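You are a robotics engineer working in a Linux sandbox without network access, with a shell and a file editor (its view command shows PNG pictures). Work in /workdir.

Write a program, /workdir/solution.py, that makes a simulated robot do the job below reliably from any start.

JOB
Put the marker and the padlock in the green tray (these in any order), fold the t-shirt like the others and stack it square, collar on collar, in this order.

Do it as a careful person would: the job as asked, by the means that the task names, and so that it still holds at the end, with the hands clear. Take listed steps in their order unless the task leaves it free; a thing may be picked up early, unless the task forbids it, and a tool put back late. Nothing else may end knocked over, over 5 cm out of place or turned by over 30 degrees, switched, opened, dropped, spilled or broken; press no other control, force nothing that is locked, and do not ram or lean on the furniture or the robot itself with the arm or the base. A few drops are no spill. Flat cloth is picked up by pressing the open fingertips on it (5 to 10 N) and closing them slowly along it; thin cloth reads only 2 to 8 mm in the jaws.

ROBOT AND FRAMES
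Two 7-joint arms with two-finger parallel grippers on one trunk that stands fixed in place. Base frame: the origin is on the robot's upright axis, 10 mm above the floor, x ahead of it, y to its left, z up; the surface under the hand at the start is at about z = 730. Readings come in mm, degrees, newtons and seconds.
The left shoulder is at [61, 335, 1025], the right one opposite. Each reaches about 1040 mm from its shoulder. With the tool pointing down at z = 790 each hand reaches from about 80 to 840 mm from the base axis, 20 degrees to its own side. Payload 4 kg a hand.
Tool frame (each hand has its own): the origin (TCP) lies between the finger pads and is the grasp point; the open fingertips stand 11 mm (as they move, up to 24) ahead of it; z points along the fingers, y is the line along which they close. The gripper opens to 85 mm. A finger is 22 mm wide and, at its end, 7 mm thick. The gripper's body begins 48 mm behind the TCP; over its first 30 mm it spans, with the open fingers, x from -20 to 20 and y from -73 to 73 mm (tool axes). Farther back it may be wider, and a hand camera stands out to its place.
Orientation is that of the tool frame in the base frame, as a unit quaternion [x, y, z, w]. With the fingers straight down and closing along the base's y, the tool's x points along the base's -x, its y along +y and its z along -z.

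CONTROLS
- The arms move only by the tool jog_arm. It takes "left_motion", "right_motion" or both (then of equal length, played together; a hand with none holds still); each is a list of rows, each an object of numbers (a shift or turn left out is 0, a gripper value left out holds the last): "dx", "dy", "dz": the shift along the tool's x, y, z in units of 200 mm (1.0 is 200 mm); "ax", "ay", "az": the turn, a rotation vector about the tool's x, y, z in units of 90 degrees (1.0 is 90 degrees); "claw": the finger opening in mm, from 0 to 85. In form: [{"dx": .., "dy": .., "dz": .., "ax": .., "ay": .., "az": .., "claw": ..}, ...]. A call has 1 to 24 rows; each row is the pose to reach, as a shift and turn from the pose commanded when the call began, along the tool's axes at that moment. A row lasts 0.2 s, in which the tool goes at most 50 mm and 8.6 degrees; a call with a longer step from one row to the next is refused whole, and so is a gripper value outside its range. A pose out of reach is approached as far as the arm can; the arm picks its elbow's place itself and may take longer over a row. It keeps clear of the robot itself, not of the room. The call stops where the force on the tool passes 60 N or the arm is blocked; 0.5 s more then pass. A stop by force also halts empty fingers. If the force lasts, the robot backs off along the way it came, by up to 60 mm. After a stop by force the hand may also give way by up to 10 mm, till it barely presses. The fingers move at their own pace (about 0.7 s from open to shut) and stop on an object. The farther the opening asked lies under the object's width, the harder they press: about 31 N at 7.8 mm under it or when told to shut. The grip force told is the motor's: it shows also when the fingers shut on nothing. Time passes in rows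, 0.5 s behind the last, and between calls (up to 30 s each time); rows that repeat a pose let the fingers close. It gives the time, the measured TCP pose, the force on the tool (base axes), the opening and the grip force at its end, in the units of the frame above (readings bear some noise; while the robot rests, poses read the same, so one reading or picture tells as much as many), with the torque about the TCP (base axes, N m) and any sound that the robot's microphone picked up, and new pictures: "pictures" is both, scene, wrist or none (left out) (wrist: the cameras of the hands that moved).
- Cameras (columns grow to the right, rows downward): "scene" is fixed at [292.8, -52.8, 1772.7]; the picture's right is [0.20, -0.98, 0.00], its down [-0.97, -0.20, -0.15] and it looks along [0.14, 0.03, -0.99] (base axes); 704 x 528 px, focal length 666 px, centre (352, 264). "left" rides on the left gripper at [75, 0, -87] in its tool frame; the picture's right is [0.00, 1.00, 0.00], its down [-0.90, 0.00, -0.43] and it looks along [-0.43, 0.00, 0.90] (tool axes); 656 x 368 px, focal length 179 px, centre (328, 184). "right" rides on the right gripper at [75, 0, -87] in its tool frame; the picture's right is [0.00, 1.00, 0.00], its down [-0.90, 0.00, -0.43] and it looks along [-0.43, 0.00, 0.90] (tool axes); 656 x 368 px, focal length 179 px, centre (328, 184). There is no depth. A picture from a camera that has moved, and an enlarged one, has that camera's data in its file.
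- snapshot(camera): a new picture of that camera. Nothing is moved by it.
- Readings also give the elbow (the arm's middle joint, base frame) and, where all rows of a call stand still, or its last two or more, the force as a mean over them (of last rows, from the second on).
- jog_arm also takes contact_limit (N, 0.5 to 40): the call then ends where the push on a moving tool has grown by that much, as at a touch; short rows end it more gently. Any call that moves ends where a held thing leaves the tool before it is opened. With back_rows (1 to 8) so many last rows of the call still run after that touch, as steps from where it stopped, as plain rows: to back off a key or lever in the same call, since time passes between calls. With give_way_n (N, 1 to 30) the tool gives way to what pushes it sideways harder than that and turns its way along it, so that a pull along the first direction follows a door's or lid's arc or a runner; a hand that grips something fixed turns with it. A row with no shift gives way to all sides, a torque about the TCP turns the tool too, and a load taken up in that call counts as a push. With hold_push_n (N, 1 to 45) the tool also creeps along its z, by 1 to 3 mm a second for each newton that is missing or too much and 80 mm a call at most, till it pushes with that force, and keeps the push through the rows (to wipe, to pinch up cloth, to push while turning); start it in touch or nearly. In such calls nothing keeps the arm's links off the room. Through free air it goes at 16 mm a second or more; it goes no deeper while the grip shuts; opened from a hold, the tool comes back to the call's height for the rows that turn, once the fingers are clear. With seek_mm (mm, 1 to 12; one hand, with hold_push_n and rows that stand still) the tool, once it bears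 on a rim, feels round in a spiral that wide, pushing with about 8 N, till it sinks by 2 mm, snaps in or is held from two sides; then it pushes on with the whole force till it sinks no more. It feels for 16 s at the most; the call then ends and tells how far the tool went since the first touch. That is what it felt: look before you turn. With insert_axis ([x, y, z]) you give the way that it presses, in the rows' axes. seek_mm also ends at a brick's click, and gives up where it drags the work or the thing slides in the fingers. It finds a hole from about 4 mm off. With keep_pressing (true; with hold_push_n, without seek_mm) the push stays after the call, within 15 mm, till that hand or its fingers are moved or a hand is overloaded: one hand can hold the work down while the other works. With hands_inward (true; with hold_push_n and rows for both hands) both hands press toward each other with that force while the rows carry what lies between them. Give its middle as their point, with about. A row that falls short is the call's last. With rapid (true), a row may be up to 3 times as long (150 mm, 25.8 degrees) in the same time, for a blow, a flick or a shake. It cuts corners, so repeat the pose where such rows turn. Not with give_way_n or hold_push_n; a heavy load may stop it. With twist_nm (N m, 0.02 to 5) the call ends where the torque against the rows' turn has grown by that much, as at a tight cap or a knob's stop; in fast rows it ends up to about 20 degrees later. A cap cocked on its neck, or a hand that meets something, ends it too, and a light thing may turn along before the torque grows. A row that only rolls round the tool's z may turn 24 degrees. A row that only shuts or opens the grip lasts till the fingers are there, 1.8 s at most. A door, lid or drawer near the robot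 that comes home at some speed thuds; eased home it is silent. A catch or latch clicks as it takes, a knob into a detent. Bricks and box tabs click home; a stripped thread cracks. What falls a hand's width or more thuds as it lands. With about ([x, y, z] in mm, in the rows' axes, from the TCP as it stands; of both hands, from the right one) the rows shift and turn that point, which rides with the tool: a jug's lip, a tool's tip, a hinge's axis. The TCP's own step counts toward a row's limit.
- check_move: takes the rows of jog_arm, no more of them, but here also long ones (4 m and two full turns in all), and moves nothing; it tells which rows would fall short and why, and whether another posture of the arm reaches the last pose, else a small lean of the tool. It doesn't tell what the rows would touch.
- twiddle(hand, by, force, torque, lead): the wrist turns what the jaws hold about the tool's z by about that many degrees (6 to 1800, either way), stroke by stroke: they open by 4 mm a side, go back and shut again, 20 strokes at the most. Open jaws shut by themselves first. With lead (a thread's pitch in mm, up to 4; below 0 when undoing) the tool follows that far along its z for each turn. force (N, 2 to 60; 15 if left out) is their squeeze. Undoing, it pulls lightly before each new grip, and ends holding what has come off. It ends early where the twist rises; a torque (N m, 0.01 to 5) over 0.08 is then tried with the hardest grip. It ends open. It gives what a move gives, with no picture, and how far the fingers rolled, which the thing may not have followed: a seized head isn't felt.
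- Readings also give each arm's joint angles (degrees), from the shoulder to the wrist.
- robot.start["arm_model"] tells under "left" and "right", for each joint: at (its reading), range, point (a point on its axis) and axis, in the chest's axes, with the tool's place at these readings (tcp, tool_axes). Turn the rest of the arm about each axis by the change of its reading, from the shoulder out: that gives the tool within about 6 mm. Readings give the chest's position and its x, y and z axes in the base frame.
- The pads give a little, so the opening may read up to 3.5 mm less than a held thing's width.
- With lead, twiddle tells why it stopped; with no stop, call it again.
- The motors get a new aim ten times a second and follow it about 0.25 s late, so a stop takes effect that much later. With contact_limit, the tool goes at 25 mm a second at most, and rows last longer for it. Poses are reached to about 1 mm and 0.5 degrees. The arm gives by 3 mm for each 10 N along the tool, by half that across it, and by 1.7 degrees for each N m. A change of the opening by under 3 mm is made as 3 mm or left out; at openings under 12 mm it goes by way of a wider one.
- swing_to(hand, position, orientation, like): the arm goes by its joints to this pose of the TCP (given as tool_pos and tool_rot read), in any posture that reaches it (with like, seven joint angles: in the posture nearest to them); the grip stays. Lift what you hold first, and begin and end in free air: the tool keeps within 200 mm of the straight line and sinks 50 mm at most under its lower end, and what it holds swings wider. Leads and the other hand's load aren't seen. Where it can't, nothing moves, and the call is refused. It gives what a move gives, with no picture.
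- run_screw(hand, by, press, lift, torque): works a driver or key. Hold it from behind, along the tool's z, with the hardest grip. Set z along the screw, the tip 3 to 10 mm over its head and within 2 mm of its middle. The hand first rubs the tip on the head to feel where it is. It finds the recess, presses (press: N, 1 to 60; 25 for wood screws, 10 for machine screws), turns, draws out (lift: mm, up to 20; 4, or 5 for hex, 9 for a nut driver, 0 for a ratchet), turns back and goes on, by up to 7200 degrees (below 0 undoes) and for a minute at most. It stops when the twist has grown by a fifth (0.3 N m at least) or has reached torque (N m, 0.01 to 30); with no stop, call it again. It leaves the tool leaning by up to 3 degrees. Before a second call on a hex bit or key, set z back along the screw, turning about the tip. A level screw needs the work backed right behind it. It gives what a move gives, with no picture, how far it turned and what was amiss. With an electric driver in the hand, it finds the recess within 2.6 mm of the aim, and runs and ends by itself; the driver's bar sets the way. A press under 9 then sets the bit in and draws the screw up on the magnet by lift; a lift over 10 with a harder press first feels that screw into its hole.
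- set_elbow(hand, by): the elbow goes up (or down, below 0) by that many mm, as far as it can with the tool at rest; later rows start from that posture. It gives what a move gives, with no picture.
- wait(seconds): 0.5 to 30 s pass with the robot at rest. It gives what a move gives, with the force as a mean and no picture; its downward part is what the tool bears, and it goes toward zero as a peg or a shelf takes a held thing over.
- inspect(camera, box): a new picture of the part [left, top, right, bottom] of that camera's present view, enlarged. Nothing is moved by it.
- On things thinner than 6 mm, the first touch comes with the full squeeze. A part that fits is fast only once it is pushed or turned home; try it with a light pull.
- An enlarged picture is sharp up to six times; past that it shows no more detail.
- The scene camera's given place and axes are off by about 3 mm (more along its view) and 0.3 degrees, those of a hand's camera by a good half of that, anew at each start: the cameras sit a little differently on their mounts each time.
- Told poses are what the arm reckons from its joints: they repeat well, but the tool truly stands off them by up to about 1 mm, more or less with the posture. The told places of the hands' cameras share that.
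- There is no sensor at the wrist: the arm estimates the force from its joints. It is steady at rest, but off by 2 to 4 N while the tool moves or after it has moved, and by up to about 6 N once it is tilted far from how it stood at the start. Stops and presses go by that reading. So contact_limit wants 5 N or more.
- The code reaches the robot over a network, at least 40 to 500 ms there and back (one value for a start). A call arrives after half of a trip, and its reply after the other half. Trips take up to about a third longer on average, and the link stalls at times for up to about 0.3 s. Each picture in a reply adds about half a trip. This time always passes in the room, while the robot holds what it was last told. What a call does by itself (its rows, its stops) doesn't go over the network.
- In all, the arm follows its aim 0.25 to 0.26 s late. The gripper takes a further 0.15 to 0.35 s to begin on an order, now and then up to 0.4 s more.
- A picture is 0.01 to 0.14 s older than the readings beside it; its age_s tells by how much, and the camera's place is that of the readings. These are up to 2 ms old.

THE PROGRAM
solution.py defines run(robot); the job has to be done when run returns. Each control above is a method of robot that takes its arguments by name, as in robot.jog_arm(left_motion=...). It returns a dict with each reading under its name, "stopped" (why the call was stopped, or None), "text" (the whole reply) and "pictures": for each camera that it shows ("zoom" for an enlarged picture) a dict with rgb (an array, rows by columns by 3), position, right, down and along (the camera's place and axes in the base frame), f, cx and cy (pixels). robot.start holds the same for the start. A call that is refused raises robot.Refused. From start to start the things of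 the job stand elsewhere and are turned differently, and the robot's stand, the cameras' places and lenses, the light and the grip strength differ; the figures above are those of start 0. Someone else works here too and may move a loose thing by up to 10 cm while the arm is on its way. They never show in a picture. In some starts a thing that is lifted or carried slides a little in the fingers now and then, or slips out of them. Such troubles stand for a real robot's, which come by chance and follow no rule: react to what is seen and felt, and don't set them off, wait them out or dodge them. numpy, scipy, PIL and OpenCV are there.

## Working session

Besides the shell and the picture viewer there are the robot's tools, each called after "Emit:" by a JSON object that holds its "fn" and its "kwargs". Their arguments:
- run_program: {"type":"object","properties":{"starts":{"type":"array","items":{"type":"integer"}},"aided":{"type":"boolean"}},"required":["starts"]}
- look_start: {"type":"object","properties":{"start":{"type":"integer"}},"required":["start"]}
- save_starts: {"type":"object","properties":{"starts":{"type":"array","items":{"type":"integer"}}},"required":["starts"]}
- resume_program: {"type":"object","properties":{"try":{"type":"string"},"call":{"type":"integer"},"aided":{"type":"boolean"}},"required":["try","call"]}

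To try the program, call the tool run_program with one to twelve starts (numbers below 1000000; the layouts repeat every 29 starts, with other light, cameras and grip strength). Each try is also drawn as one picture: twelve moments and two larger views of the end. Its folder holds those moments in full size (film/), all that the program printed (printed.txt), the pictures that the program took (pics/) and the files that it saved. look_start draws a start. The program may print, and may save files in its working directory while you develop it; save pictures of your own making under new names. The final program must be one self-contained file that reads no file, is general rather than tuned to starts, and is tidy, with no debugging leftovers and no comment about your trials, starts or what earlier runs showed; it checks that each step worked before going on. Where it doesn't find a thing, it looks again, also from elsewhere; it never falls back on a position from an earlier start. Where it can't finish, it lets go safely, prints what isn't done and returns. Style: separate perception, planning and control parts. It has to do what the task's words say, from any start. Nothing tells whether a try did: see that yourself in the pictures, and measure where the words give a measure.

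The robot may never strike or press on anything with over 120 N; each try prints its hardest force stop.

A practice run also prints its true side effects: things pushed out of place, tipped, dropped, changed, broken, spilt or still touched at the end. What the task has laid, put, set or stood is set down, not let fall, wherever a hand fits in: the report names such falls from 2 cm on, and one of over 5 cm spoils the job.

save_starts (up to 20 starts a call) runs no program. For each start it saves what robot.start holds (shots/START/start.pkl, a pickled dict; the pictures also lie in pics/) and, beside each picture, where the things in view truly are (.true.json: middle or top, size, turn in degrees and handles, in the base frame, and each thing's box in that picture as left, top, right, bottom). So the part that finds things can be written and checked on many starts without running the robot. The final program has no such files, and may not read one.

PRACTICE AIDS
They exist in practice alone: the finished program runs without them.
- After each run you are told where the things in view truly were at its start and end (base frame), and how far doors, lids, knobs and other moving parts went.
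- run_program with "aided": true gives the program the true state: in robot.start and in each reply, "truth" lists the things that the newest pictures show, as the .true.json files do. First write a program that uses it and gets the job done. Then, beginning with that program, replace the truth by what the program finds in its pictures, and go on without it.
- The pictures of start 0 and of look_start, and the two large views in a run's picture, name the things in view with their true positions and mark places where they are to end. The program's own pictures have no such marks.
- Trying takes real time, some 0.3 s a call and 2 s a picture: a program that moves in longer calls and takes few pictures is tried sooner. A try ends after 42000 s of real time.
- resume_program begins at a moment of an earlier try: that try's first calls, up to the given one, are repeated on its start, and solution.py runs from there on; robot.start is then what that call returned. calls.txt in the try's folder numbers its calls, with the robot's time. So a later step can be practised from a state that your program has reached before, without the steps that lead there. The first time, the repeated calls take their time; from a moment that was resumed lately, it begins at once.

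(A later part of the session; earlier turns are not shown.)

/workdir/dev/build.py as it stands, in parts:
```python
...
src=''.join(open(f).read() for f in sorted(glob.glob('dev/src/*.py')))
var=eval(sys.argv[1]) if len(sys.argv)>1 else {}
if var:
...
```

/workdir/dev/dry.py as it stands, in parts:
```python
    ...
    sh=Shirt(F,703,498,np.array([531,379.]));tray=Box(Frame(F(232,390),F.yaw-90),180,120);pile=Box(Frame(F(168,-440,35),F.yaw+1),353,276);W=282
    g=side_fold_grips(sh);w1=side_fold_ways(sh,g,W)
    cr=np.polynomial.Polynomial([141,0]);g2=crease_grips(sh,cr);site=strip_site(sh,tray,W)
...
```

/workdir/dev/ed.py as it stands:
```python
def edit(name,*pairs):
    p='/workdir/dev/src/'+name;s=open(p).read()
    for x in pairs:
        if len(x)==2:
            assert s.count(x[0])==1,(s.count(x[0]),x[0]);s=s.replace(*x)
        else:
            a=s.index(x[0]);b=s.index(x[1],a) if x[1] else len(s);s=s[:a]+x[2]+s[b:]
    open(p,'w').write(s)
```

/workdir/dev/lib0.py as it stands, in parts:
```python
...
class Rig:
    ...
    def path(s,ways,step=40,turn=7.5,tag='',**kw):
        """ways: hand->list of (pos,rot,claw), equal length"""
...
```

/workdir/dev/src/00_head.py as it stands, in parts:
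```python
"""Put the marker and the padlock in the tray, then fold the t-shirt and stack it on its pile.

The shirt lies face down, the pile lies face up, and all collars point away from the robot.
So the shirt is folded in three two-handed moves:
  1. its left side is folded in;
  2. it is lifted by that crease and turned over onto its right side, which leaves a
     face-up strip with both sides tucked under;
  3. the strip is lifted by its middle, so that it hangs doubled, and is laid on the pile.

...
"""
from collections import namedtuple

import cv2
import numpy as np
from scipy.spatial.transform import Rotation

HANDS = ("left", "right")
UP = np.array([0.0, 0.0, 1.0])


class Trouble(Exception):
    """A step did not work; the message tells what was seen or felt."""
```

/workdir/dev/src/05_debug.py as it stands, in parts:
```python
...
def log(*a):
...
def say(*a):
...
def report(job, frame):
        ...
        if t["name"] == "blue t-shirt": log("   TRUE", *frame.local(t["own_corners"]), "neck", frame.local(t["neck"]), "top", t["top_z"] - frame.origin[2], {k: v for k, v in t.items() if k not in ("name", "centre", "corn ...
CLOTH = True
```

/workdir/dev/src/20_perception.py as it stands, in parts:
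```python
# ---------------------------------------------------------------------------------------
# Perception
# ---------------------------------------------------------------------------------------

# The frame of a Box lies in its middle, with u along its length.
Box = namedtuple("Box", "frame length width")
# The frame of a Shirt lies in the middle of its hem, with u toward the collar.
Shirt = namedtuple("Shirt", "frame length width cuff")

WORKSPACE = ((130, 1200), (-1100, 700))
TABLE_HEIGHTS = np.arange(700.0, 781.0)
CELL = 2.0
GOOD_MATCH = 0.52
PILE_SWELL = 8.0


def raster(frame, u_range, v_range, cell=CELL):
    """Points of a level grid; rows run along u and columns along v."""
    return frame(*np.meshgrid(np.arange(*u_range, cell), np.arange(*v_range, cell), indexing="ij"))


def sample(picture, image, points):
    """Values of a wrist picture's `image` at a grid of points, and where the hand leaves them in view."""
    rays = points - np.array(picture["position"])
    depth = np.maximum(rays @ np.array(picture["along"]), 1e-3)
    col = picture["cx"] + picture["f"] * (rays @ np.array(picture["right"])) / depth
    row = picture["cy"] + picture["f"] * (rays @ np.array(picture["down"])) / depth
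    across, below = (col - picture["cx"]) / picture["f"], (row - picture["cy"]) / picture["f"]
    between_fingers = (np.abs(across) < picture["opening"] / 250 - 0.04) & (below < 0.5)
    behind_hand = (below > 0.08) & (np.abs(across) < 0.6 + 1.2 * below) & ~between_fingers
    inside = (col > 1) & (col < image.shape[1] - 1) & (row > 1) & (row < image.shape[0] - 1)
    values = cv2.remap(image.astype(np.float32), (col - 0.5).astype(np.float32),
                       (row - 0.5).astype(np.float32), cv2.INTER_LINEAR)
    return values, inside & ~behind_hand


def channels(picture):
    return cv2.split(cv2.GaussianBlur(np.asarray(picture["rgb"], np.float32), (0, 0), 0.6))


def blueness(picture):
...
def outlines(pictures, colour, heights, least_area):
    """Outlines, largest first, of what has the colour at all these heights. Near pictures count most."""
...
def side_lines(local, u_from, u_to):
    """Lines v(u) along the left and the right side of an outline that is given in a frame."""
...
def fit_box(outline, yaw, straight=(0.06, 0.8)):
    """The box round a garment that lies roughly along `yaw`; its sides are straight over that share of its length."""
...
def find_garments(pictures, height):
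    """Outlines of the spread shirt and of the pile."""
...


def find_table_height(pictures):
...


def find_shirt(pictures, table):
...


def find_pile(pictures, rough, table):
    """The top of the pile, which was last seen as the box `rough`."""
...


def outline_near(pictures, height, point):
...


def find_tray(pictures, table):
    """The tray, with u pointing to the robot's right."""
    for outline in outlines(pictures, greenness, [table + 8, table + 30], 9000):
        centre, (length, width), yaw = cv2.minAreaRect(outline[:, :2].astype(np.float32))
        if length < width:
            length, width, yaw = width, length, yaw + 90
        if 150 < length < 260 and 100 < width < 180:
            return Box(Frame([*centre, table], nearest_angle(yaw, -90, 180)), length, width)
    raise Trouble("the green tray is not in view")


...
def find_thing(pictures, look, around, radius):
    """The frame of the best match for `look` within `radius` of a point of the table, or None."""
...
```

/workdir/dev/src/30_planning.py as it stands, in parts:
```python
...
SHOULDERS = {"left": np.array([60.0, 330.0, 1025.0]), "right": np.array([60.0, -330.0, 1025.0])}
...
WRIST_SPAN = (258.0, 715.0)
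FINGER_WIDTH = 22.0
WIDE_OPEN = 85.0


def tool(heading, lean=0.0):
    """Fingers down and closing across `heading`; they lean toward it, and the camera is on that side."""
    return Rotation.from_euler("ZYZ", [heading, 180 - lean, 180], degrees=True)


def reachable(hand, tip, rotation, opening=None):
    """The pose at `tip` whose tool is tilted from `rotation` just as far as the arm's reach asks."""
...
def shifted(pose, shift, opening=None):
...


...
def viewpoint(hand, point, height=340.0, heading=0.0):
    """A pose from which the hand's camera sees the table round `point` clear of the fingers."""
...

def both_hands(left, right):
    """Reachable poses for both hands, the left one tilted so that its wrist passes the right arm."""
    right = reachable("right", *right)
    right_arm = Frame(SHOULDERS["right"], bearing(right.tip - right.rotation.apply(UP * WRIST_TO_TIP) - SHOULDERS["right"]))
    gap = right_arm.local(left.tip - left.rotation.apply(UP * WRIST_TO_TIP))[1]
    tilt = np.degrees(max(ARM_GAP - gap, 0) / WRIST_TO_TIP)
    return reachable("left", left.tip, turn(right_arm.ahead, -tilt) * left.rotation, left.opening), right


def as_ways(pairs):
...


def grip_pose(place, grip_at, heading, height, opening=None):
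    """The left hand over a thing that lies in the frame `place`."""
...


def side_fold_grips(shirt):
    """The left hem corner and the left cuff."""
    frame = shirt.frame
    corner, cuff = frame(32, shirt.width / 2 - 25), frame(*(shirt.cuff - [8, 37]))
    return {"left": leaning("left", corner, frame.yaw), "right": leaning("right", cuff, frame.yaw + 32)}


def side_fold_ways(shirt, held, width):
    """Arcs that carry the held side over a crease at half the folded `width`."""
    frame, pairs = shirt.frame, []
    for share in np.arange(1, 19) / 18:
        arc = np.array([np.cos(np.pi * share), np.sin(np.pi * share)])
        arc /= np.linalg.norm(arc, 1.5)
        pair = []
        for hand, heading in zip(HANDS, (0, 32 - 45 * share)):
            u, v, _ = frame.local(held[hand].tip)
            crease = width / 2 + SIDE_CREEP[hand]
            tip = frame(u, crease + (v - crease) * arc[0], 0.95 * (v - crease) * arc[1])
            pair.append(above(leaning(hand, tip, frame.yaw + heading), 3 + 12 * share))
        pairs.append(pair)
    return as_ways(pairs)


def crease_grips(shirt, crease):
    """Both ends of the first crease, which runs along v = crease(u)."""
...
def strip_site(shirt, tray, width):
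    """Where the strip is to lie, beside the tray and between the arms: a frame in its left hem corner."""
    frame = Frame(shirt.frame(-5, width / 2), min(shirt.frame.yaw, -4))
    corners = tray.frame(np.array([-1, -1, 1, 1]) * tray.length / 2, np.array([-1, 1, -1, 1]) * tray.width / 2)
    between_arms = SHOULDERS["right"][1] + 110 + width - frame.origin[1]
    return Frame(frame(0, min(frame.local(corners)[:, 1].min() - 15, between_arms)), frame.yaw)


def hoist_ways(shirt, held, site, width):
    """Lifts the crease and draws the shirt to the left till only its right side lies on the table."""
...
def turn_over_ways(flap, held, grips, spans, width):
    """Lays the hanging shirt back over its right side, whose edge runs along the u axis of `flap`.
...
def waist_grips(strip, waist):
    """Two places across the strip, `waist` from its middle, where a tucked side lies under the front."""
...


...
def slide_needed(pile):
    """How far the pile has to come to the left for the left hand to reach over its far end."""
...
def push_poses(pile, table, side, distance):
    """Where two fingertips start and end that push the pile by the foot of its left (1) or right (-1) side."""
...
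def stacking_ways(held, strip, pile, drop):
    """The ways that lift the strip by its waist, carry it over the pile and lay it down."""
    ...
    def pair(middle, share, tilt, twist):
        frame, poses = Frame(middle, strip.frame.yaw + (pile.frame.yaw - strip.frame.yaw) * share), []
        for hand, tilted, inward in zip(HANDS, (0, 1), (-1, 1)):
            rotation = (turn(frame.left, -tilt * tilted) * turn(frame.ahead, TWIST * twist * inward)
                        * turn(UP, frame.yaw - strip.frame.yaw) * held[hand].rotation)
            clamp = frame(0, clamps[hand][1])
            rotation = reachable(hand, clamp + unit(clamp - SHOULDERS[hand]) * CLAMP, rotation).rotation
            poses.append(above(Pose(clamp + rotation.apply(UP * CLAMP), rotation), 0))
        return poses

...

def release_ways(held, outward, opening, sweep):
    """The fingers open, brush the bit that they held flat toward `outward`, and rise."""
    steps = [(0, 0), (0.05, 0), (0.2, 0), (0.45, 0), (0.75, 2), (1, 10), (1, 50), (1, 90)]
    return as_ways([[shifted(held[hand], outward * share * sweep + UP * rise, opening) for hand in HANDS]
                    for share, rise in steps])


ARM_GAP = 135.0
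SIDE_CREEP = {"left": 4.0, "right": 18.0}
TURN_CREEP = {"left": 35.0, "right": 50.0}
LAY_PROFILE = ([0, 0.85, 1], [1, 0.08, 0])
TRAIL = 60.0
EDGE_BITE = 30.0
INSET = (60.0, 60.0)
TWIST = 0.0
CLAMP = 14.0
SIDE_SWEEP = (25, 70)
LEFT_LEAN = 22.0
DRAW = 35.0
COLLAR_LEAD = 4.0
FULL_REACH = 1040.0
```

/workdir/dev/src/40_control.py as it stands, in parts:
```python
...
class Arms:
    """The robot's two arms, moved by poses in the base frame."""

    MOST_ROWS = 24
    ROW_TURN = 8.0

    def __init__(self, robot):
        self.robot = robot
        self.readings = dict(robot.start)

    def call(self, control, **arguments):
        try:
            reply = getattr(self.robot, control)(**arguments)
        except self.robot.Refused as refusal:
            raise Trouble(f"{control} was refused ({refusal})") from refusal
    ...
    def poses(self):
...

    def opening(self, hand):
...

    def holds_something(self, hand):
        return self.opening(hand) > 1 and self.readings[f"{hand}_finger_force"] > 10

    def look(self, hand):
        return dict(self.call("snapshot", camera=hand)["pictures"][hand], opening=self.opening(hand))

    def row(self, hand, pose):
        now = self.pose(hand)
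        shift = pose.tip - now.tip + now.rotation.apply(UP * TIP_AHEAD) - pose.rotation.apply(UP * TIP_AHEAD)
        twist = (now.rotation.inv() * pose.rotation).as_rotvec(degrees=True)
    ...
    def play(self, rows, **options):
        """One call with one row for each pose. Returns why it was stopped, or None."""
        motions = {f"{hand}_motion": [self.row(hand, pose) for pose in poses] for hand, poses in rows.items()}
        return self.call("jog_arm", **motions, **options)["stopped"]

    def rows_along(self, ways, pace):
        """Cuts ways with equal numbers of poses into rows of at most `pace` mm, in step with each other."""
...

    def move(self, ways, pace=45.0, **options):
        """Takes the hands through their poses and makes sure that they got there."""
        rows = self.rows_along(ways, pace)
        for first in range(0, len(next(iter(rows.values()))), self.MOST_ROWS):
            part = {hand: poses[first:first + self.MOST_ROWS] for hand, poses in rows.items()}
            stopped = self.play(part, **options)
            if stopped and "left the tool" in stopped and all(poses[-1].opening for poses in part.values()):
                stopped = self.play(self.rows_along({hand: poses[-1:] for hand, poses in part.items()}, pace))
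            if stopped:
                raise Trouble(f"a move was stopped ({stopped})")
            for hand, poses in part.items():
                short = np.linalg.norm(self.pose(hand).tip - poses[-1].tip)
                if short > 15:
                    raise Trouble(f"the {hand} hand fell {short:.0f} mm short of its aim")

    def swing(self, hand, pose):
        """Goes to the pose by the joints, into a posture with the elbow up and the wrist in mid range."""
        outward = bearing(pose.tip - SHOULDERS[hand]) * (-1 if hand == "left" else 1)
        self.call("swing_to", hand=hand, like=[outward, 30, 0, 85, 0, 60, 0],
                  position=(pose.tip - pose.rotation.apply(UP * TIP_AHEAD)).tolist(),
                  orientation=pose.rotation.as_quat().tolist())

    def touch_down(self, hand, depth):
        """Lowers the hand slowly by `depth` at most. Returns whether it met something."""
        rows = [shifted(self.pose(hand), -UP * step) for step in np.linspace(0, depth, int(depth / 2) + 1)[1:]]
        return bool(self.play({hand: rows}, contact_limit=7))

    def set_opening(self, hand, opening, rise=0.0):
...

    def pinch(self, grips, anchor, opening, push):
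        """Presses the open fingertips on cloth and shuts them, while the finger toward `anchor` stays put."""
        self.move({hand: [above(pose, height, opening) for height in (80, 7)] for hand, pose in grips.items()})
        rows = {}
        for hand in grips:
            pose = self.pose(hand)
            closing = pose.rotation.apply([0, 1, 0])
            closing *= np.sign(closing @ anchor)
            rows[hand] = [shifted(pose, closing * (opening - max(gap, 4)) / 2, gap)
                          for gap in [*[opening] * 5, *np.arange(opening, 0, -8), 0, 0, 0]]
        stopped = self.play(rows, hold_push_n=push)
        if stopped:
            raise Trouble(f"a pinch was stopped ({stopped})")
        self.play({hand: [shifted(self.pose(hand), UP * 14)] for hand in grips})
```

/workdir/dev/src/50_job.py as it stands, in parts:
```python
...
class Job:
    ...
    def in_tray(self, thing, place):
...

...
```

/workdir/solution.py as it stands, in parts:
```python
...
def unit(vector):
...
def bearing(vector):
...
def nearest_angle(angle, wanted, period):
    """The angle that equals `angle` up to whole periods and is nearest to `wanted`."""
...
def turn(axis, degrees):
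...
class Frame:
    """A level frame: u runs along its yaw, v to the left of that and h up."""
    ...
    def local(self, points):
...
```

```bash
cd /workdir && cp -r dev/src dev/src014 && python - <<'E'
import sys;sys.path[:0]=['dev']
from ed import edit
edit('00_head.py',('''    """A step did not work; the message tells what was seen or felt."""
''','''    """A step did not work; the message tells what was seen or felt."""


class Slipped(Trouble):
    """What a hand held has left its fingers."""


class FellShort(Trouble):
    """An arm did not get to the pose that was asked."""
'''))
edit('40_control.py',
('''        self.readings = dict(robot.start)
''','''        self.readings = dict(robot.start)
        self.shut = dict.fromkeys(HANDS, False)
'''),
('''    def holds_something''','''    def look''','''    def holds_something(self, hand):
        return self.shut[hand] and self.opening(hand) > 1

    def distance_to(self, hand, pose):
        """How far the hand is from a pose; a degree counts as 2 mm."""
        now = self.pose(hand)
        return max(np.linalg.norm(pose.tip - now.tip), 2 * np.degrees((now.rotation.inv() * pose.rotation).magnitude()))

'''),
('''        return self.call("jog_arm", **motions''','''        for hand, poses in rows.items():
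            if poses[-1].opening is not None:
                self.shut[hand] = poses[-1].opening == 0
        return self.call("jog_arm", **motions'''),
('    def move(','    def swing','''    def move(self, ways, pace=48.0):
        """Takes the hands through their poses, going on where a call ends early, and makes sure that they get there."""
        setbacks = 0
        while all(ways.values()):
            rows = self.rows_along(ways, pace)
            part = {hand: poses[:self.MOST_ROWS] for hand, poses in rows.items()}
            stopped = self.play(part)
            if stopped and "left the tool" not in stopped:
                raise Trouble(f"a move was stopped ({stopped})")
            if stopped and any(self.shut[hand] for hand in ways):
                raise Slipped("what was held slipped out of the fingers")
            distances = np.max([[self.distance_to(hand, pose) for pose in poses] for hand, poses in part.items()], 0)
            done = len(distances)
            if distances[-1] > self.NEAR_ENOUGH:
                done, setbacks = min(np.argmin(distances) + 1, done - 1), setbacks + 1
                log("    ! short", distances[-1], done)  #DBG
                if setbacks > 3:
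                    raise FellShort(f"a hand fell {distances[-1]:.0f} mm short of its aim")
            ways = {hand: poses[done:] for hand, poses in rows.items()}

    def travel(self, poses):
        """Takes empty hands to poses in free air; by the joints if rows fail or leave a wrist wound up."""
        with suppress(FellShort):
            self.move({hand: [pose] for hand, pose in poses.items()})
        for hand, pose in poses.items():
            if self.distance_to(hand, pose) > self.NEAR_ENOUGH or abs(self.readings[f"{hand}_joint angles"][4]) > 90:
                self.swing(hand, pose)

'''),
('    ROW_TURN = 8.0\n','    ROW_TURN = 8.0\n    NEAR_ENOUGH = 15.0\n'),
)
edit('00_head.py',('from collections import namedtuple\n','from collections import namedtuple\nfrom contextlib import suppress\n'))
E
grep -n "q\[" runs/014_start{7,10,24,20}/log.txt | grep -v "search\|pick_up\|set_down\|survey" | sed 's/runs.014_start//; s/.log.txt:[0-9]*:/ /; s/t=[0-9.]* wall [0-9]*//' | cut -c1-210 | awk 'NR<=14 || (NR>28 && NR<=50)'
```

```text
7 46 move<view<view_length<fold_left_side 14   l[ 454.   28. 1078.] F[-0.  2.  0.] w85.1 q[ 30.  23. -11.  68.   3.  86. -39.] r[ 719.   -9. 1079.] F[ 2.  0. -1.] w85.1 q[ 27.  48. -14.  27.  21.  85. -32.]
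7 49 move<pinch<take_cloth<fold_left_side 11   l[341. 122. 746.] F[ 1.  1. -0.] w40.7 q[ 32.  34.  -5. 125.   8.  21. -48.] r[820. 270. 756.] F[ 3. -0. -4.] w40.5 q[ 37.  82.  -9.  33.  32.  14. -26.]
7 50 pinch<take_cloth<fold_left_side 13   l[344. 103. 743.] F[1. 2. 8.] w4.4 q[ 35.  36.  -5. 123.   8.  22. -50.] r[848. 267. 751.] F[ 1. -4.  4.] w3.7 q[ 35.  88. -17.  20.  31.  20. -15.]
7 51 pinch<take_cloth<fold_left_side 1   l[343. 105. 754.] F[1. 1. 0.] w4.4 q[ 34.  34.  -5. 122.   7.  24. -49.] r[846. 266. 755.] F[ 1. -2. -4.] w3.7 q[ 35.  88. -18.  20.  30.  21. -15.]
7 52 move<fold_left_side 18   l[351. -26. 754.] F[0. 1. 1.] w4.4 q[ 47.  41.  -5. 103.   5.  36. -59.] r[870. -87. 761.] F[ 1.  1. -1.] w3.7 q[ 22.  74.  -0.  31.  18.  52. -40.]
7 53 move<fold_left_side 8   l[355. -95. 844.] F[-0.  0.  1.] w25.3 q[ 52.  38.  -5.  86.   4.  56. -62.] r[ 875. -158.  850.] F[ 2. -2. -2.] w25.5 q[ 16.  65.  -2.  36.  17.  55. -32.]
7 54 move<view<view_length<fold_left_side 8   l[ 457.   29. 1079.] F[-0.  2.  0.] w85.1 q[ 33.  23.  -5.  68.   0.  86. -37.] r[ 718.   -5. 1078.] F[ 4. -1. -3.] w85.1 q[ 29.  48.  -8.  29.  16.  84. -31.]
7 57 move<pinch<take_cloth<turn_over 10   l[348.  23. 746.] F[ 2. -0.  2.] w40.0 q[ 44.  39.  -3. 111.   4.  30. -55.] r[953.  65. 759.] F[ 2. -1. -3.] w40.5 q[ 30.  83.  11.  32.  32.  12. -49.]
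7 58 pinch<take_cloth<turn_over 13   l[350.   5. 745.] F[3. 3. 6.] w3.2 q[ 46.  40.  -3. 109.   4.  31. -56.] r[979.  55. 753.] F[-2.  2.  4.] w3.2 q[ 26.  89.   3.  19.  30.  18. -38.]
7 59 pinch<take_cloth<turn_over 1   l[350.   5. 756.] F[2. 1. 0.] w3.2 q[ 46.  39.  -3. 108.   4.  33. -56.] r[977.  52. 759.] F[ 1. -0. -3.] w3.2 q[ 26.  88.   2.  20.  30.  18. -38.]
7 60 move<turn_over 14   l[ 348.  110. 1016.] F[2. 2. 0.] w3.2 q[ 33.   8.  -4.  99.   0.  73. -33.] r[ 976.   66. 1021.] F[-1.  1. -4.] w3.2 q[ 30.  68.   7.  28.  29.  24. -43.]
7 63 move<turn_over 14   l[ 325. -211.  752.] F[2. 2. 1.] w3.2 q[ 61.  55.  -5.  70.   6.  55. -64.] r[ 953. -275.  763.] F[-0. -0. -2.] w2.8 q[-18.  80. -27.  62.  57. -24. -52.]
7 66 move<turn_over 8   l[ 322. -250.  842.] F[0. 2. 1.] w25.3 q[ 63.  52.  -6.  58.   4.  68. -64.] r[ 950. -315.  849.] F[ 1. -1. -4.] w24.8 q[-24.  72. -31.  66.  72. -19. -66.]
7 67 move<view<view_length<turn_over 8   l[ 379. -160.  952.] F[ 1.  1. -0.] w85.1 q[ 54.  41.  -6.  60.   4.  78. -57.] r[ 842. -230.  965.] F[ 2.  0. -2.] w85.1 q[-20.  51. -46.  69.  39.  32. -33.]
24 46 move<view<view_length<fold_left_side 14   l[ 447.   -5. 1069.] F[ 1. -0. -1.] w85.1 q[ 50.  28.  17.  62.  -8.  91. -35.] r[ 736. -100. 1070.] F[ 1.  2. -0.] w85.1 q[ 17.  49. -18.  27.  19.  89. -24.]
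24 49 move<pinch<take_cloth<fold_left_side 11   l[351. 113. 736.] F[0. 2. 3.] w40.3 q[ 43.  36.   9. 123. -13.  22. -18.] r[847. 184. 749.] F[1. 1. 1.] w40.0 q[ 33.  80.  -9.  33.  31.  24. -28.]
24 50 pinch<take_cloth<fold_left_side 13   l[350.  95. 733.] F[1. 2. 8.] w3.8 q[ 46.  38.   9. 121. -14.  22. -20.] r[862. 173. 740.] F[-4.  1.  6.] w3.5 q[ 31.  83. -12.  28.  30.  26. -24.]
24 51 pinch<take_cloth<fold_left_side 1   l[349.  96. 745.] F[-1. -2.  0.] w3.8 q[ 46.  36.  10. 121. -13.  24. -21.] r[862. 171. 747.] F[-2.  0. -0.] w3.5 q[ 31.  82. -12.  28.  30.  27. -23.]
24 52 move<fold_left_side 18   l[336. -37. 744.] F[ 3. -0.  2.] w3.8 q[ 60.  42.  11. 104. -13.  36. -36.] r[ 828. -181.  750.] F[-1.  1. -1.] w3.5 q[ 13.  73.  -7.  31.  17.  64. -38.]
24 53 move<fold_left_side 8   l[ 329. -107.  835.] F[1. 2. 3.] w25.3 q[ 66.  39.  14.  88. -11.  55. -44.] r[ 821. -251.  838.] F[-2.  1. -2.] w24.3 q[  6.  64. -10.  36.  18.  68. -33.]
24 54 move<view<view_length<fold_left_side 7   l[ 449.   -5. 1068.] F[ 0. -1.  1.] w84.8 q[ 50.  29.  19.  61.  -9.  92. -34.] r[ 740. -100. 1070.] F[-1.  2. -1.] w85.1 q[ 18.  49. -14.  26.  16.  89. -23.]
24 57 move<pinch<take_cloth<turn_over 10   l[342.  23. 737.] F[ 1.  1. -0.] w40.0 q[ 55.  40.  10. 113. -14.  28. -29.] r[947. -44. 747.] F[-2. -0. -2.] w40.0 q[ 21.  80.  -4.  32.  29.  28. -35.]
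24 58 pinch<take_cloth<turn_over 13   l[342.   5. 735.] F[4. 2. 8.] w2.9 q[ 57.  41.  11. 110. -14.  30. -31.] r[959. -59. 742.] F[-4.  3.  4.] w3.2 q[ 19.  82.  -6.  28.  28.  29. -31.]
24 59 pinch<take_cloth<turn_over 1   l[341.   5. 745.] F[ 3. -1. -1.] w2.6 q[ 57.  40.  12. 110. -14.  31. -31.] r[958. -61. 750.] F[-2.  2. -2.] w3.2 q[ 19.  81.  -6.  29.  28.  29. -31.]
24 60 move<turn_over 14   l[ 345.  110. 1006.] F[ 2. -1.  0.] w2.6 q[ 53.   8.  18. 101.  -3.  71. -30.] r[ 963.   49. 1011.] F[ 0.  1. -0.] w3.2 q[ 26.  66.  -4.  27.  28.  30. -32.]
24 63 move<turn_over 14   l[ 315. -206.  744.] F[ 1. -0.  1.] w2.6 q[ 70.  55.  12.  73. -12.  53. -52.] r[ 931. -289.  750.] F[0. 1. 3.] w2.9 q[-31.  89. -61.  56.  23.  12.  14.]
24 66 move<turn_over 8   l[ 311. -246.  834.] F[-1. -1.  2.] w25.6 q[ 72.  53.  12.  59. -10.  69. -55.] r[ 927. -329.  840.] F[-0.  0.  1.] w25.0 q[-35.  81. -64.  57.  24.  20.   8.]
24 67 move<view<view_length<turn_over 8   l[ 437.  -64. 1069.] F[ 1. -2.  1.] w85.1 q[ 54.  33.  16.  53.  -9.  95. -40.] r[ 739. -159. 1070.] F[-0.  2.  0.] w84.8 q[ 12.  48. -13.  28.  14.  90. -18.]
24 72 move<view<view_pile<measure_pile<stack 10   r[ 400. -443. 1086.] F[-2.  2. -0.] w84.8 q[-26.   6.  -8.  88.   1.  86.  13.]
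24 74 move<view<view_pile<measure_pile<stack 4   r[ 387. -605. 1086.] F[-2.  2. -2.] w84.8 q[-40.  16.   0.  76.  -0.  88.  36.]
24 76 move<pinch<take_cloth<stack 15   l[650. -62. 745.] F[-1.  1.  2.] w64.3 q[ 19.  67. -14.  50. -10.  58.  79.] r[ 632. -185.  740.] F[-2.  0. -1.] w64.0 q[ 26.  56.  22.  74. -22.  54. -97.]
24 77 pinch<take_cloth<stack 16   l[682. -74. 740.] F[ 3. -2. 13.] w8.3 q[ 20.  73. -14.  38.  -9.  64.  79.] r[ 665. -187.  735.] F[-2.  0. 11.] w6.4 q[ 23.  60.  22.  66. -23.  58. -97.]
24 78 pinch<take_cloth<stack 1   l[679. -73. 744.] F[ 1. -3.  2.] w8.0 q[ 20.  72. -14.  38.  -9.  65.  78.] r[ 662. -189.  740.] F[-0.  0. -4.] w6.1 q[ 24.  59.  23.  66. -22.  59. -97.]
24 79 move<stack 16   l[ 681.  -79. 1143.] F[ 1. -2.  0.] w8.0 q[  3.  55. -36.  31. -27.  79.  76.] r[ 662. -180. 1136.] F[ 1.  1. -0.] w5.1 q[ -1.  39.   7.  40. -39.  97. -98.]
24 80 move<stack 18   l[ 648. -523. 1136.] F[-0.  0.  1.] w7.0 q[ 44.  74. -48.  26. -20.  -3.  76.] r[ 641. -626. 1119.] F[1. 3. 1.] w5.1 q[-46.  46.   4.  36. -46.  97. -49.]
24 81 move<stack 20   l[ 284. -489.  797.] F[ 2. -1.  3.] w7.0 q[ 72.  71.   3.  31. -14.  53.  28.] r[ 280. -602.  789.] F[ 0. -1. -0.] w5.1 q[-87.  34.  -5. 142. -95.  32.  83.]
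```

```bash
cd /workdir && python - <<'E'
import sys;sys.path[:0]=['dev']
from ed import edit
edit('40_control.py',
('''        self.shut = dict.fromkeys(HANDS, False)
''','''        self.trail = []
'''),
('''        return self.shut[hand] and self.opening(hand) > 1''','''        return self.opening(hand) > 1 and self.readings[f"{hand}_finger_force"] > 10'''),
('''        for hand, poses in rows.items():
            if poses[-1].opening is not None:
                self.shut[hand] = poses[-1].opening == 0
''',''),
('    def move(','    def travel','''    def move(self, ways, pace=48.0, holding=False):
        """Takes the hands through their poses, going on where a call ends early, and makes sure that they get there."""
        setbacks = 0
        while all(ways.values()):
            rows = self.rows_along(ways, pace)
            part = {hand: poses[:self.MOST_ROWS] for hand, poses in rows.items()}
            stopped = self.play(part)
            distances = np.max([[self.distance_to(hand, pose) for pose in poses] for hand, poses in part.items()], 0)
            arrived = distances[-1] < self.NEAR_ENOUGH
            done = len(distances) if arrived else min(np.argmin(distances) + 1, len(distances) - 1)
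            self.trail += [{hand: poses[index] for hand, poses in part.items()} for index in range(done)]
            if stopped and "left the tool" not in stopped:
                raise Trouble(f"a move was stopped ({stopped})")
            if holding and (stopped or not all(map(self.holds_something, ways))):
                raise Slipped("what was held slipped out of the fingers")
            setbacks += not arrived
            if not arrived: log("    ! short", distances[-1], done)  #DBG
            if setbacks > 3:
                raise FellShort(f"a hand fell {distances[-1]:.0f} mm short of its aim")
            ways = {hand: poses[done:] for hand, poses in rows.items()}

    def retrace(self):
        """Takes both hands back along the way that they came since the last pinch."""
        self.move({hand: [poses[hand] for poses in reversed(self.trail)] for hand in HANDS})

'''),
('''        self.play({hand: [shifted(self.pose(hand), UP * 14)] for hand in grips})
''','''        self.play({hand: [shifted(self.pose(hand), UP * 14)] for hand in grips})
        self.trail = [self.poses()]
'''),
)

edit('30_planning.py',
('def side_fold_grips','def side_fold_grips','''def in_tray(tray, thing, place):
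    ends = tray.frame.local(place(np.array([-0.5, 0.5]) * thing.length, 0))[:, :2]
    return bool(np.all(np.abs(ends) < [tray.length / 2, tray.width / 2]))


def berth(tray, thing, other):
    """The thing's place in the tray: in the corner that is farthest from the other thing."""
    points = [tray.frame(u * thing.berth[0], v * thing.berth[1]) for u in (1, -1) for v in (1, -1)]
    return Frame(max(points, key=lambda point: np.linalg.norm(point - other.origin)), tray.frame.yaw)


def tray_shift_needed(tray, thing, place):
    """The shift that takes the tray's wall from under the open fingers as they come down beside a thing."""
    half = np.array([tray.length, tray.width]) / 2
    grip = tray.frame.local(place(thing.grip_at, 0))[:2]
    axis = np.argmax(np.abs(grip) - half)
    side = np.sign(grip[axis])
    fingers = place(thing.grip_at + CORNERS[0] * FINGER_WIDTH / 2, CORNERS[1] * (thing.width / 2 + PLAY + FINGER_THICKNESS))
    overlap = half[axis] - np.min(side * tray.frame.local(fingers)[:, axis])
    if overlap < -2 or abs(grip[axis]) < half[axis]:
        return np.zeros(3)
    return -side * tray.frame.axes[axis] * (overlap + 8)


def nudge_poses(tray, shift):
    """Where the left fingertips start and end that push the tray from inside, just under its rim."""
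    way = unit(shift)
    wall = np.abs(tray.frame.axes[:2] @ way) @ [tray.length / 2, tray.width / 2] - FINGER_WIDTH / 2 - 2
    touch = tray.frame(0, 0, TRAY_RIM - 7) + way * wall
    return [reachable("left", tip, tool(tray.frame.yaw + 90), 8) for tip in (touch - way * 20, touch + shift)]


'''),
('''    corners = tray.frame(np.array([-1, -1, 1, 1]) * tray.length / 2, np.array([-1, 1, -1, 1]) * tray.width / 2)''',
 '''    corners = tray.frame(CORNERS[0] * tray.length / 2, CORNERS[1] * tray.width / 2)'''),
('''FINGER_WIDTH = 22.0
''','''FINGER_WIDTH = 22.0
FINGER_THICKNESS = 7.0
PLAY = 12.0
TRAY_RIM = 30.0
CARRY_HEIGHT = 45.0
CORNERS = np.array([[-1, -1, 1, 1], [-1, 1, -1, 1]])
'''),
('''    """Arcs that carry the held side over a crease at half the folded `width`."""''','''    """The rising and the falling half of the arcs that carry the held side over a crease at half the folded `width`."""'''),
('''        pairs.append(pair)
    return as_ways(pairs)


def crease_grips''','''        pairs.append(pair)
    return as_ways(pairs[:9]), as_ways(pairs[9:])


def crease_grips'''),
('(pile.frame.yaw - strip.frame.yaw) * share','(pile.frame.yaw + SKEW - strip.frame.yaw) * share'),
('ARM_GAP = 135.0',None,'''ARM_GAP = 135.0
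SIDE_CREEP = {"left": 4.0, "right": 18.0}
TURN_CREEP = {"left": 55.0, "right": 55.0}
LAY_PROFILE = ([0, 0.85, 1], [1, 0.08, 0])
TRAIL = 60.0
EDGE_BITE = 30.0
INSET = (64.0, 64.0)
TWIST = 0.0
CLAMP = 14.0
SKEW = -3.0
LEFT_LEAN = 22.0
DRAW = 35.0
COLLAR_LEAD = 4.0
FULL_REACH = 1040.0
WAIST_OPENING = 64
WAIST_PUSH = 10


'''),
)
open('dev/src/50_job.py','w').write('''# ---------------------------------------------------------------------------------------
# The job
# ---------------------------------------------------------------------------------------

# `grip_at` is the place along the thing where it is `width` wide; `berth` is how far from the tray's middle it goes.
Thing = namedtuple("Thing", "name look length width grip_at berth")
THINGS = (Thing("padlock", padlock_look, 65.0, 40.0, -16.0, (41.0, 15.0)),
          Thing("marker", marker_look, 120.0, 18.0, 0.0, (12.0, 24.0)))
TRIES = 4


class Job:
    def __init__(self, arms):
        self.arms = arms
        self.table = self.shirt = self.pile = self.tray = self.fold_width = None
        self.tray_shift, self.pile_shift = np.zeros(3), 0.0

    # Looking

    def view(self, **poses):
        """Takes the hands to these poses and returns their cameras' pictures."""
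        self.arms.travel(poses)
        return [self.arms.look(hand) for hand in poses]

    def view_length(self, frame, v):
        """Pictures of a garment whose hem is in the origin of `frame`, taken over the line `v`."""
        left, right = both_hands(viewpoint("left", frame(170, v)), viewpoint("right", frame(540, v - 60)))
        return self.view(left=left, right=right)

    def view_pile(self, aside=0.0):
        frame = self.pile.frame
        return [self.view(right=viewpoint("right", frame(aside, v), 310, frame.yaw))[0] for v in (110, -50)]

    @staticmethod
    def perceive(look_and_find):
        """Calls `look_and_find(aside)`; if it finds nothing, again with the viewpoints that far aside."""
        for aside in (0.0, 50.0):
            with suppress(NotSeen):
                return look_and_find(aside)
            log("    ! not seen")  #DBG
        return look_and_find(-50.0)

    def scan_table(self, aside):
        pictures = []
        for x in (400, 660, 920):
            pictures += self.view(**survey_poses(x + aside, aside))
        self.table = find_table_height(pictures)
        self.shirt = find_shirt(pictures, self.table)
        self.tray = find_tray(pictures, self.table)
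        self.pile = fit_box(find_garments(pictures, self.table + 30)[1], self.shirt.frame.yaw)
        log("table", self.table, "shirt", self.shirt.frame.origin, "%.1f %.0f %.0f" % (self.shirt.frame.yaw, *self.shirt[1:3]), self.shirt.cuff)  #DBG

    def measure_pile(self):
        self.pile = self.perceive(lambda aside: find_pile(self.view_pile(aside), self.pile, self.table))
        log("pile", self.pile.frame.origin, "%.1f %.0f %.0f" % (self.pile.frame.yaw, *self.pile[1:3]))  #DBG

    def survey(self):
        """Finds the table's height, the shirt, the pile and the tray."""
        for hand in reversed(HANDS):
            self.arms.swing(hand, survey_poses(400, 0)[hand])
        self.perceive(self.scan_table)
        self.measure_pile()
        self.fold_width = self.pile.width - 4

    # The marker and the padlock

    def find_things(self):
        """Looks over the tray and the table round it, from further places if need be."""
        places = {}
        for offset, height in (((-90, 30), 340), ((-130, 150), 220), ((-130, -80), 220), ((0, 0), 160), ((130, 50), 260)):
            pictures = self.view(left=viewpoint("left", self.tray.frame.origin + [*offset, 0], height))
            if height > 300:
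                with suppress(NotSeen):
                    self.tray = find_tray(pictures, self.table)
            for thing in THINGS:
                places[thing] = places.get(thing) or find_thing(pictures, thing.look, self.tray.frame.origin, 380)
            if all(places.values()):
                return places
        raise NotSeen("the " + " and the ".join(thing.name for thing in THINGS if not places[thing]) + " cannot be seen")

    def close_in(self, thing, place):
        """Hovers over the thing, following it if it is moved. Returns its place and the hand's heading."""
        for _ in range(TRIES):
            heading = nearest_angle(place.yaw, bearing(place.origin - SHOULDERS["left"]) / 2, 180)
            pictures = self.view(left=grip_pose(place, thing.grip_at, heading, 85, WIDE_OPEN))
            expected, place = place, find_thing(pictures, thing.look, place.origin, 130)
            if not place:
                raise NotSeen(f"the {thing.name} is no longer where it was")
            log(thing.name, place.origin, place.yaw, place.score)  #DBG
            if np.linalg.norm(place.origin - expected.origin) < 12:
                break
        return place, nearest_angle(place.yaw, heading, 180)

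    def nudge_tray(self, shift):
        start, end = nudge_poses(self.tray, shift)
        self.arms.move({"left": [shifted(start, UP * 50, start.opening)] * 3 + [start]})
        self.arms.move({"left": [end, shifted(end, -8 * unit(shift))]}, pace=6)
        self.arms.rise("left", 70)
        self.tray_shift = self.tray_shift + shift

    def pick_up(self, thing, place, heading):
        arms = self.arms
        arms.move({"left": [grip_pose(place, thing.grip_at, heading, height, thing.width + 2 * PLAY)
                            for height in (55, TRAY_RIM)]})
        if not arms.touch_down("left", TRAY_RIM + 14) or arms.pose("left").tip[2] > self.table + 6:
            raise Trouble(f"the fingers did not come down beside the {thing.name}")
        arms.set_opening("left", 0, rise=3 + thing.width / 10)
        if abs(arms.opening("left") + 1 - thing.width) > 5:
            raise Trouble(f"the jaws read {arms.opening('left')} mm, which is not the {thing.name}")
        arms.move({"left": [grip_pose(place, thing.grip_at, heading, CARRY_HEIGHT)]}, pace=25, holding=True)

    def set_down(self, thing, place, yaw_in_hand):
        """Carries the held thing low over the table and lowers it till it rests along the frame `place`."""
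        arms = self.arms
        heading = nearest_angle(place.yaw, bearing(arms.pose("left").rotation.apply([1, 0, 0])) / 2 - 20, 180)
        place = Frame(place.origin, heading + yaw_in_hand)
        arms.move({"left": [grip_pose(place, thing.grip_at, heading, height)
                            for height in (CARRY_HEIGHT, CARRY_HEIGHT, TRAY_RIM + 6)]}, holding=True)
        if not arms.touch_down("left", TRAY_RIM + 14) or arms.pose("left").tip[2] > self.table + TRAY_RIM - 6:
            raise Trouble(f"the {thing.name} did not come to rest inside the tray")
        arms.let_go("left")

    def move_to_tray(self, thing, place, other):
        """One attempt. If it fails with the thing in the hand, the thing is put back."""
        arms = self.arms
        place, heading = self.close_in(thing, place)
        shift = tray_shift_needed(self.tray, thing, place)
        if shift.any() and np.linalg.norm(self.tray_shift + shift) < 45:
            say("nudge", shift)  #DBG
            self.nudge_tray(shift)
            return
        try:
            self.pick_up(thing, place, heading)
            self.set_down(thing, berth(self.tray, thing, other), place.yaw - heading)
        except Trouble:
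            arms.rise("left", max(self.table + CARRY_HEIGHT - arms.pose("left").tip[2], 0))
            if arms.holds_something("left"):
                arms.move({"left": [grip_pose(place, thing.grip_at, heading, height) for height in (CARRY_HEIGHT, TRAY_RIM)]})
                arms.touch_down("left", TRAY_RIM + 14)
                arms.let_go("left")
            raise

    def put_things_in_tray(self):
        """Takes the things in turn, so that one which lies in the other's way is cleared first."""
        places = self.find_things()
        for thing, other in [THINGS, THINGS[::-1]] * (TRIES + 2):
            if not in_tray(self.tray, thing, places[thing]):
                try:
                    self.move_to_tray(thing, places[thing], places[other])
                except Trouble as trouble:
                    say(f"Trying again: {trouble}.")
                places = self.find_things()
        self.check_tray(places)

    def check_tray(self, places):
        for thing, place in places.items():
            if not in_tray(self.tray, thing, place):
                raise Trouble(f"the {thing.name} is not in the tray")

    # The t-shirt

    def take_cloth(self, grips, anchor, opening, push, least):
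        """Pinches the cloth; a hand that reads under `least` mm tries again, a little wider and harder."""
        for attempt in range(TRIES):
            self.arms.pinch(grips, anchor, opening + 6 * attempt, push + attempt)
            say("pinch", [self.arms.opening(h) for h in HANDS], np.array([self.arms.pose(h).tip[2] - self.table for h in HANDS]))  #DBG
            grips = {hand: shifted(pose, anchor * 3) for hand, pose in grips.items() if self.arms.opening(hand) < least}
            if not grips:
                return
            for hand in grips:
                self.arms.set_opening(hand, opening)
        raise Trouble("the cloth could not be pinched up")

    def lay_down(self, ways, outward, sweep):
        """Lays the cloth down and lets go. If one hand loses it this late, the other finishes the move."""
        self.arms.move(ways)
        self.arms.move(release_ways(self.arms.poses(), outward, sweep))

    def persist(self, step):
        """Does a step with the cloth. If that fails, the cloth is laid back, and after a slip the step starts anew."""
        for tries_left in reversed(range(TRIES)):
            try:
                return step()
            except Trouble as trouble:
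                if any(map(self.arms.holds_something, HANDS)):
                    self.arms.retrace()
                    self.arms.move(release_ways(self.arms.poses(), UP, 0))
                if not tries_left or not isinstance(trouble, Slipped):
                    raise
                say(f"Trying again: {trouble}.")

    def fold_left_side(self):
        arms = self.arms
        checkpoint(self)  #DBG
        shirt = self.shirt = self.perceive(lambda aside: find_shirt(self.view_length(self.shirt.frame, 120 + aside), self.table))
        log("shirt", self.shirt.frame.origin, "%.1f %.0f %.0f" % (self.shirt.frame.yaw, *self.shirt[1:3]), self.shirt.cuff)  #DBG
        self.take_cloth(side_fold_grips(shirt), -shirt.frame.left, 40, 7, 1.5)
        rise, fall = side_fold_ways(shirt, arms.poses(), self.fold_width)
        arms.move(rise, holding=True)
        self.lay_down(fall, -shirt.frame.left, 50)

    def turn_over(self):
        """Turns the shirt over onto its right side. Returns the site of the strip."""
        arms, shirt, width = self.arms, self.shirt, self.fold_width
        checkpoint(self)  #DBG
        crease = self.perceive(lambda aside: find_crease(self.view_length(shirt.frame, 120 + aside), shirt))
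        say("want %.0f crease %.0f %.0f" % (width / 2, crease(30), crease(640)))  #DBG
        report(self, shirt.frame)  #DBG
        if max(abs(crease(u) - width / 2) for u in (0, shirt.length)) > 50:
            raise Trouble("the t-shirt's left side is not folded in")
        site = strip_site(shirt, self.tray, width)
        self.take_cloth(crease_grips(shirt, crease), -shirt.frame.left, 40, 7, 1.8)
        held = arms.poses()
        spans = {hand: crease(shirt.frame.local(held[hand].tip)[0]) + shirt.width / 2 for hand in HANDS}
        grips = {hand: turn(UP, site.yaw - shirt.frame.yaw) * held[hand].rotation for hand in HANDS}
        arms.move(hoist_ways(shirt, held, site, width), holding=True)
        flap = find_flap(arms.look("left"), site)
        say("flap edge", site.local(flap.origin)[1]); report(self, site)  #DBG
        self.lay_down(turn_over_ways(flap, arms.poses(), grips, spans, width), -site.left, 40)
        return site

    def slide_pile(self, distance):
        """Slides the pile to its left (or right, below 0) with the fingertips of the right hand."""
        start, end = push_poses(self.pile, self.table, -np.sign(distance), abs(distance))
        self.arms.move({"right": [shifted(start, UP * 130, start.opening), start]})
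        self.arms.move({"right": [end]}, pace=12)
        self.pile = self.pile._replace(frame=Frame(self.pile.frame(0, distance), self.pile.frame.yaw))
        self.pile_shift += distance
        back = 20 * unit(start.tip - end.tip)
        self.arms.move({"right": [shifted(end, back), shifted(end, back + UP * 130)]})

    def stack(self, site):
        arms, shirt = self.arms, self.shirt
        checkpoint(self, site)  #DBG
        middle = site(shirt.length / 2, -self.fold_width / 2, 5)
        strip = self.perceive(lambda aside: find_folded(self.view_length(site, aside - 100), Frame(middle, site.yaw)))
        l, r = side_lines(site.local(outline_near([arms.look(h) for h in HANDS], self.table + 5, middle)), 20, 640)  #DBG
        say("strip %.0f x %.0f" % strip[1:], "hem %.0f %.0f shoulder %.0f %.0f" % (l(30), r(30), l(640), r(640)))  #DBG
        report(self, strip.frame)  #DBG
        if abs(strip.width - self.fold_width) > 50 or abs(strip.length - shirt.length) > 60:
            raise Trouble("the t-shirt does not lie in a strip as wide as the pile")
        slide = slide_needed(self.pile)
        log("slide", slide)  #DBG
        if slide:
            self.slide_pile(slide)
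        self.measure_pile()
        front = strip.length / 2 + 14
        self.take_cloth(waist_grips(strip, strip.length / 2 - front), strip.frame.ahead, WAIST_OPENING, WAIST_PUSH, 5)
        checkpoint(self, strip, front)  #DBG
        lift, carry, lay = stacking_ways(arms.poses(), strip, self.pile, front - WAIST_OPENING / 2)
        for ways in (lift, carry):
            arms.move(ways, holding=True)
            arms.look("left"); arms.look("right"); report(self, self.pile.frame)  #DBG
        self.lay_down(lay, -self.pile.frame.ahead, 40)

    def check_stack(self):
        pile = self.pile
        top = Frame(pile.frame(0, 0, 8), pile.frame.yaw)
        stack = self.perceive(lambda aside: find_folded(self.view_pile(aside), top))
        say("stacked", pile.frame.local(stack.frame.origin), "%.1f %.0f %.0f" % (stack.frame.yaw - pile.frame.yaw, *stack[1:]))  #DBG
        report(self, pile.frame); final_views(self)  #DBG
        overhang = np.abs(top.local(stack.frame.origin)[:2]) + np.subtract(stack[1:], pile[1:]) / 2
        if overhang.max() > 25:
            raise Trouble(f"the t-shirt overhangs the pile by {overhang.max():.0f} mm")

    def fold_and_stack(self):
        self.persist(self.fold_left_side)
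        site = self.persist(self.turn_over)
        self.persist(lambda: self.stack(site))
        self.stand_back("left")
        self.check_stack()

    # Finishing

    def stand_back(self, hand):
        """Lets go of what the hand may still hold, and takes it up and to its own side."""
        if self.arms.holds_something(hand):
            self.arms.rise(hand, min(self.table + 80 - self.arms.pose(hand).tip[2], 0))
            self.arms.touch_down(hand, 46)
            self.arms.let_go(hand)
        self.arms.rise(hand, max(self.table + 100 - self.arms.pose(hand).tip[2], 0))
        self.arms.travel({hand: survey_poses(400, 0)[hand]})

    def return_pile(self):
        if self.pile_shift:
            self.slide_pile(-self.pile_shift)

    def tidy_up(self):
        self.stand_back("left")
        self.stand_back("right")
        if self.pile_shift:
            self.slide_pile(-self.pile_shift)
            self.stand_back("right")
            final_views(self, "returned")  #DBG


def run(robot):
    job = Job(Arms(robot))
    steps = [("finding the things", job.survey),
             ("putting the marker and the padlock in the tray", job.put_things_in_tray),
             ("folding and stacking the t-shirt", job.fold_and_stack)]
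    steps = debug_steps(job, steps)  #DBG
    for index, (_, step) in enumerate(steps):
        try:
            step()
        except Trouble as trouble:
            say(f"Not done: {', '.join(name for name, _ in steps[index:])} ({trouble}).")
            break
    try:
        job.tidy_up()
    except Trouble as trouble:
        say(f"Not done: putting the pile back and clearing the hands ({trouble}).")
''')
edit('50_job.py',('''    def return_pile(self):
        if self.pile_shift:
            self.slide_pile(-self.pile_shift)

''',''),('''        self.table = self.shirt = self.pile = self.tray = self.fold_width = None
''','''        self.table = TABLE_HEIGHTS.mean()
        self.shirt = self.pile = self.tray = self.fold_width = None
'''))
edit('00_head.py',('class Slipped','''class NotSeen(Trouble):
    """The pictures do not show what was looked for."""


class Slipped'''))
import re
p='dev/src/20_perception.py';s=open(p).read().replace('raise Trouble','raise NotSeen');open(p,'w').write(s)
edit('20_perception.py',('def find_tray','''def find_crease(pictures, shirt):
    """The line v(u) along the left side of the partly folded shirt."""
    outline = outline_near(pictures, shirt.frame.origin[2] + 4, shirt.frame(shirt.length / 2, 0))
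    return side_lines(shirt.frame.local(outline), 20, shirt.length - 60)[0]


def find_flap(picture, site):
    """A frame along the right edge of what still lies on the table when the shirt hangs over `site`."""
    found = outlines([picture], blueness, [site.origin[2] + 2], 10000)
    if not found:
        raise NotSeen("the hanging t-shirt's edge is not in view")
    return Frame(site(0, side_lines(site.local(found[0]), 30, 220)[1](125)), site.yaw)


def find_folded(pictures, rough):
    """The box round the folded garment that lies about in the frame `rough`."""
    return fit_box(outline_near(pictures, rough.origin[2], rough.origin), rough.yaw)


def find_tray'''))
edit('30_planning.py',('def both_hands','''def survey_poses(x, aside):
    """Viewpoints of both hands, each over its own half of the table, `x` ahead of the robot."""
    return {hand: viewpoint(hand, np.array([x, y + aside, TABLE_HEIGHTS.mean()])) for hand, y in zip(HANDS, (120, -400))}


def both_hands'''),
('def release_ways(held, outward, opening, sweep):','def release_ways(held, outward, sweep):'),('UP * rise, opening) for hand','UP * rise, 26) for hand'))
edit('40_control.py',('    def touch_down','''    def rise(self, hand, height):
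        if height:
            self.move({hand: [shifted(self.pose(hand), UP * height)]})

    def let_go(self, hand):
        self.set_opening(hand, min(self.opening(hand) + 13, WIDE_OPEN), rise=2)
        self.rise(hand, 70)

    def touch_down'''))
edit('05_debug.py',('CLOTH = True','''CLOTH = True
RESUME = None
HOOK = None
def checkpoint(job, *extra):
    def enc(x):
        if isinstance(x, Frame): return f"Frame({x.origin.round(1).tolist()},{x.yaw:.2f})"
        if isinstance(x, np.ndarray): return f"np.array({x.round(1).tolist()})"
        if hasattr(x, "_fields"): return type(x).__name__ + "(" + ",".join(map(enc, x)) + ")"
        return repr(float(x))
    with open("states.txt", "a") as f:
        print(NC[0], sys._getframe(1).f_code.co_name, "dict(" + ",".join(f"{k}={enc(v)}" for k, v in job.__dict__.items() if k not in ("arms", "extra")) + ",extra=[" + ",".join(map(enc, extra)) + "])", file=f)
def debug_steps(job, steps):
    if RESUME: job.__dict__.update(eval(RESUME))
    if HOOK: return [("hook", lambda: globals()[HOOK](job))]
    return steps if CLOTH else steps[:2]
def final_views(job, name="final"):
    f = job.pile.frame
    P = job.view(right=viewpoint("right", f(0, 0), 330, f.yaw))
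    if name == "final":
        job.arms.move({"right": [reachable("right", f(0, 290, 200), tool(f.yaw - 90, 30))]})
        P += job.view(right=reachable("right", f(0, 260, 20), tool(f.yaw - 90, 65)))
    pickle.dump(([dict(p, rgb=np.asarray(p["rgb"])) for p in P], f.origin, f.yaw), open(name + ".pkl", "wb"))'''))
E
cat > dev/hooks.py <<'E'

def put_at(job, thing, target):
    places = job.find_things()
    place, heading = job.close_in(thing, places[thing])
    job.pick_up(thing, place, heading)
    job.set_down(thing, target, place.yaw - heading)
def h_wall(job):
    job.survey(); job.find_things(); t = job.tray.frame
    for k, u, v, yaw in SETUP:
        try: put_at(job, THINGS[k], Frame(t(u, v), t.yaw + yaw))
        except Trouble as e: say("setup", e); job.arms.rise("left", 60)
    if PUSH: job.nudge_tray(t(*PUSH) - t.origin); job.tray_shift = np.zeros(3)
    say("set up")
    job.put_things_in_tray()
E
python - <<'E'
s=open('/workdir/dev/build.py').read().replace("var=eval","src+=open('dev/hooks.py').read()\nvar=eval");open('/workdir/dev/build.py','w').write(s)
E
sed -i 's/w1=side_fold_ways(sh,g,W)/w1=side_fold_ways(sh,g,W)[0]/' dev/dry.py
python dev/build.py "{(4,):dict(HOOK='h_wall',SETUP=[(0,0,-98,0)],PUSH=(0,-16)),(5,):dict(HOOK='h_wall',SETUP=[(1,0,-86,0)],PUSH=(0,-15)),(6,):dict(HOOK='h_wall',SETUP=[(0,0,0,20)],PUSH=None), (20,25):dict(INSET=(68,60)),(21,2):dict(SKEW=-5)}" && python -m pyflakes solution.py; python dev/dry.py | head -3
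```

```text
 2 g1 31  9: 625,11/ 908,25 g2 44 14: 653, 0/ 987,62 13: 763, 7/ 964,60 site[ 24. 310.] sl 200 gap  72 g3 22  0 16: 797,36/ 674,12 18:1043,88/ 760,31 20:1035,30/ 749,35
 3 g1 27  9: 614, 4/ 887,20 g2 35 14: 640, 0/ 959,55 13: 767, 9/ 936,50 site[ -5. 285.] sl 210 gap  92 g3 22  0 16: 802,38/ 646, 9 18:1044,89/ 679,21 20:1035,24/ 668,35
 0 g1 29  9: 593, 5/ 903,22 g2 39 14: 621, 0/ 973,58 13: 742, 7/ 949,55 site[  4. 295.] sl 170 gap 122 g3 22  0 16: 773,33/ 660, 9 18:1041,87/ 711,24 20:1033,27/ 700,35
python3.13: No module named pyflakes
```

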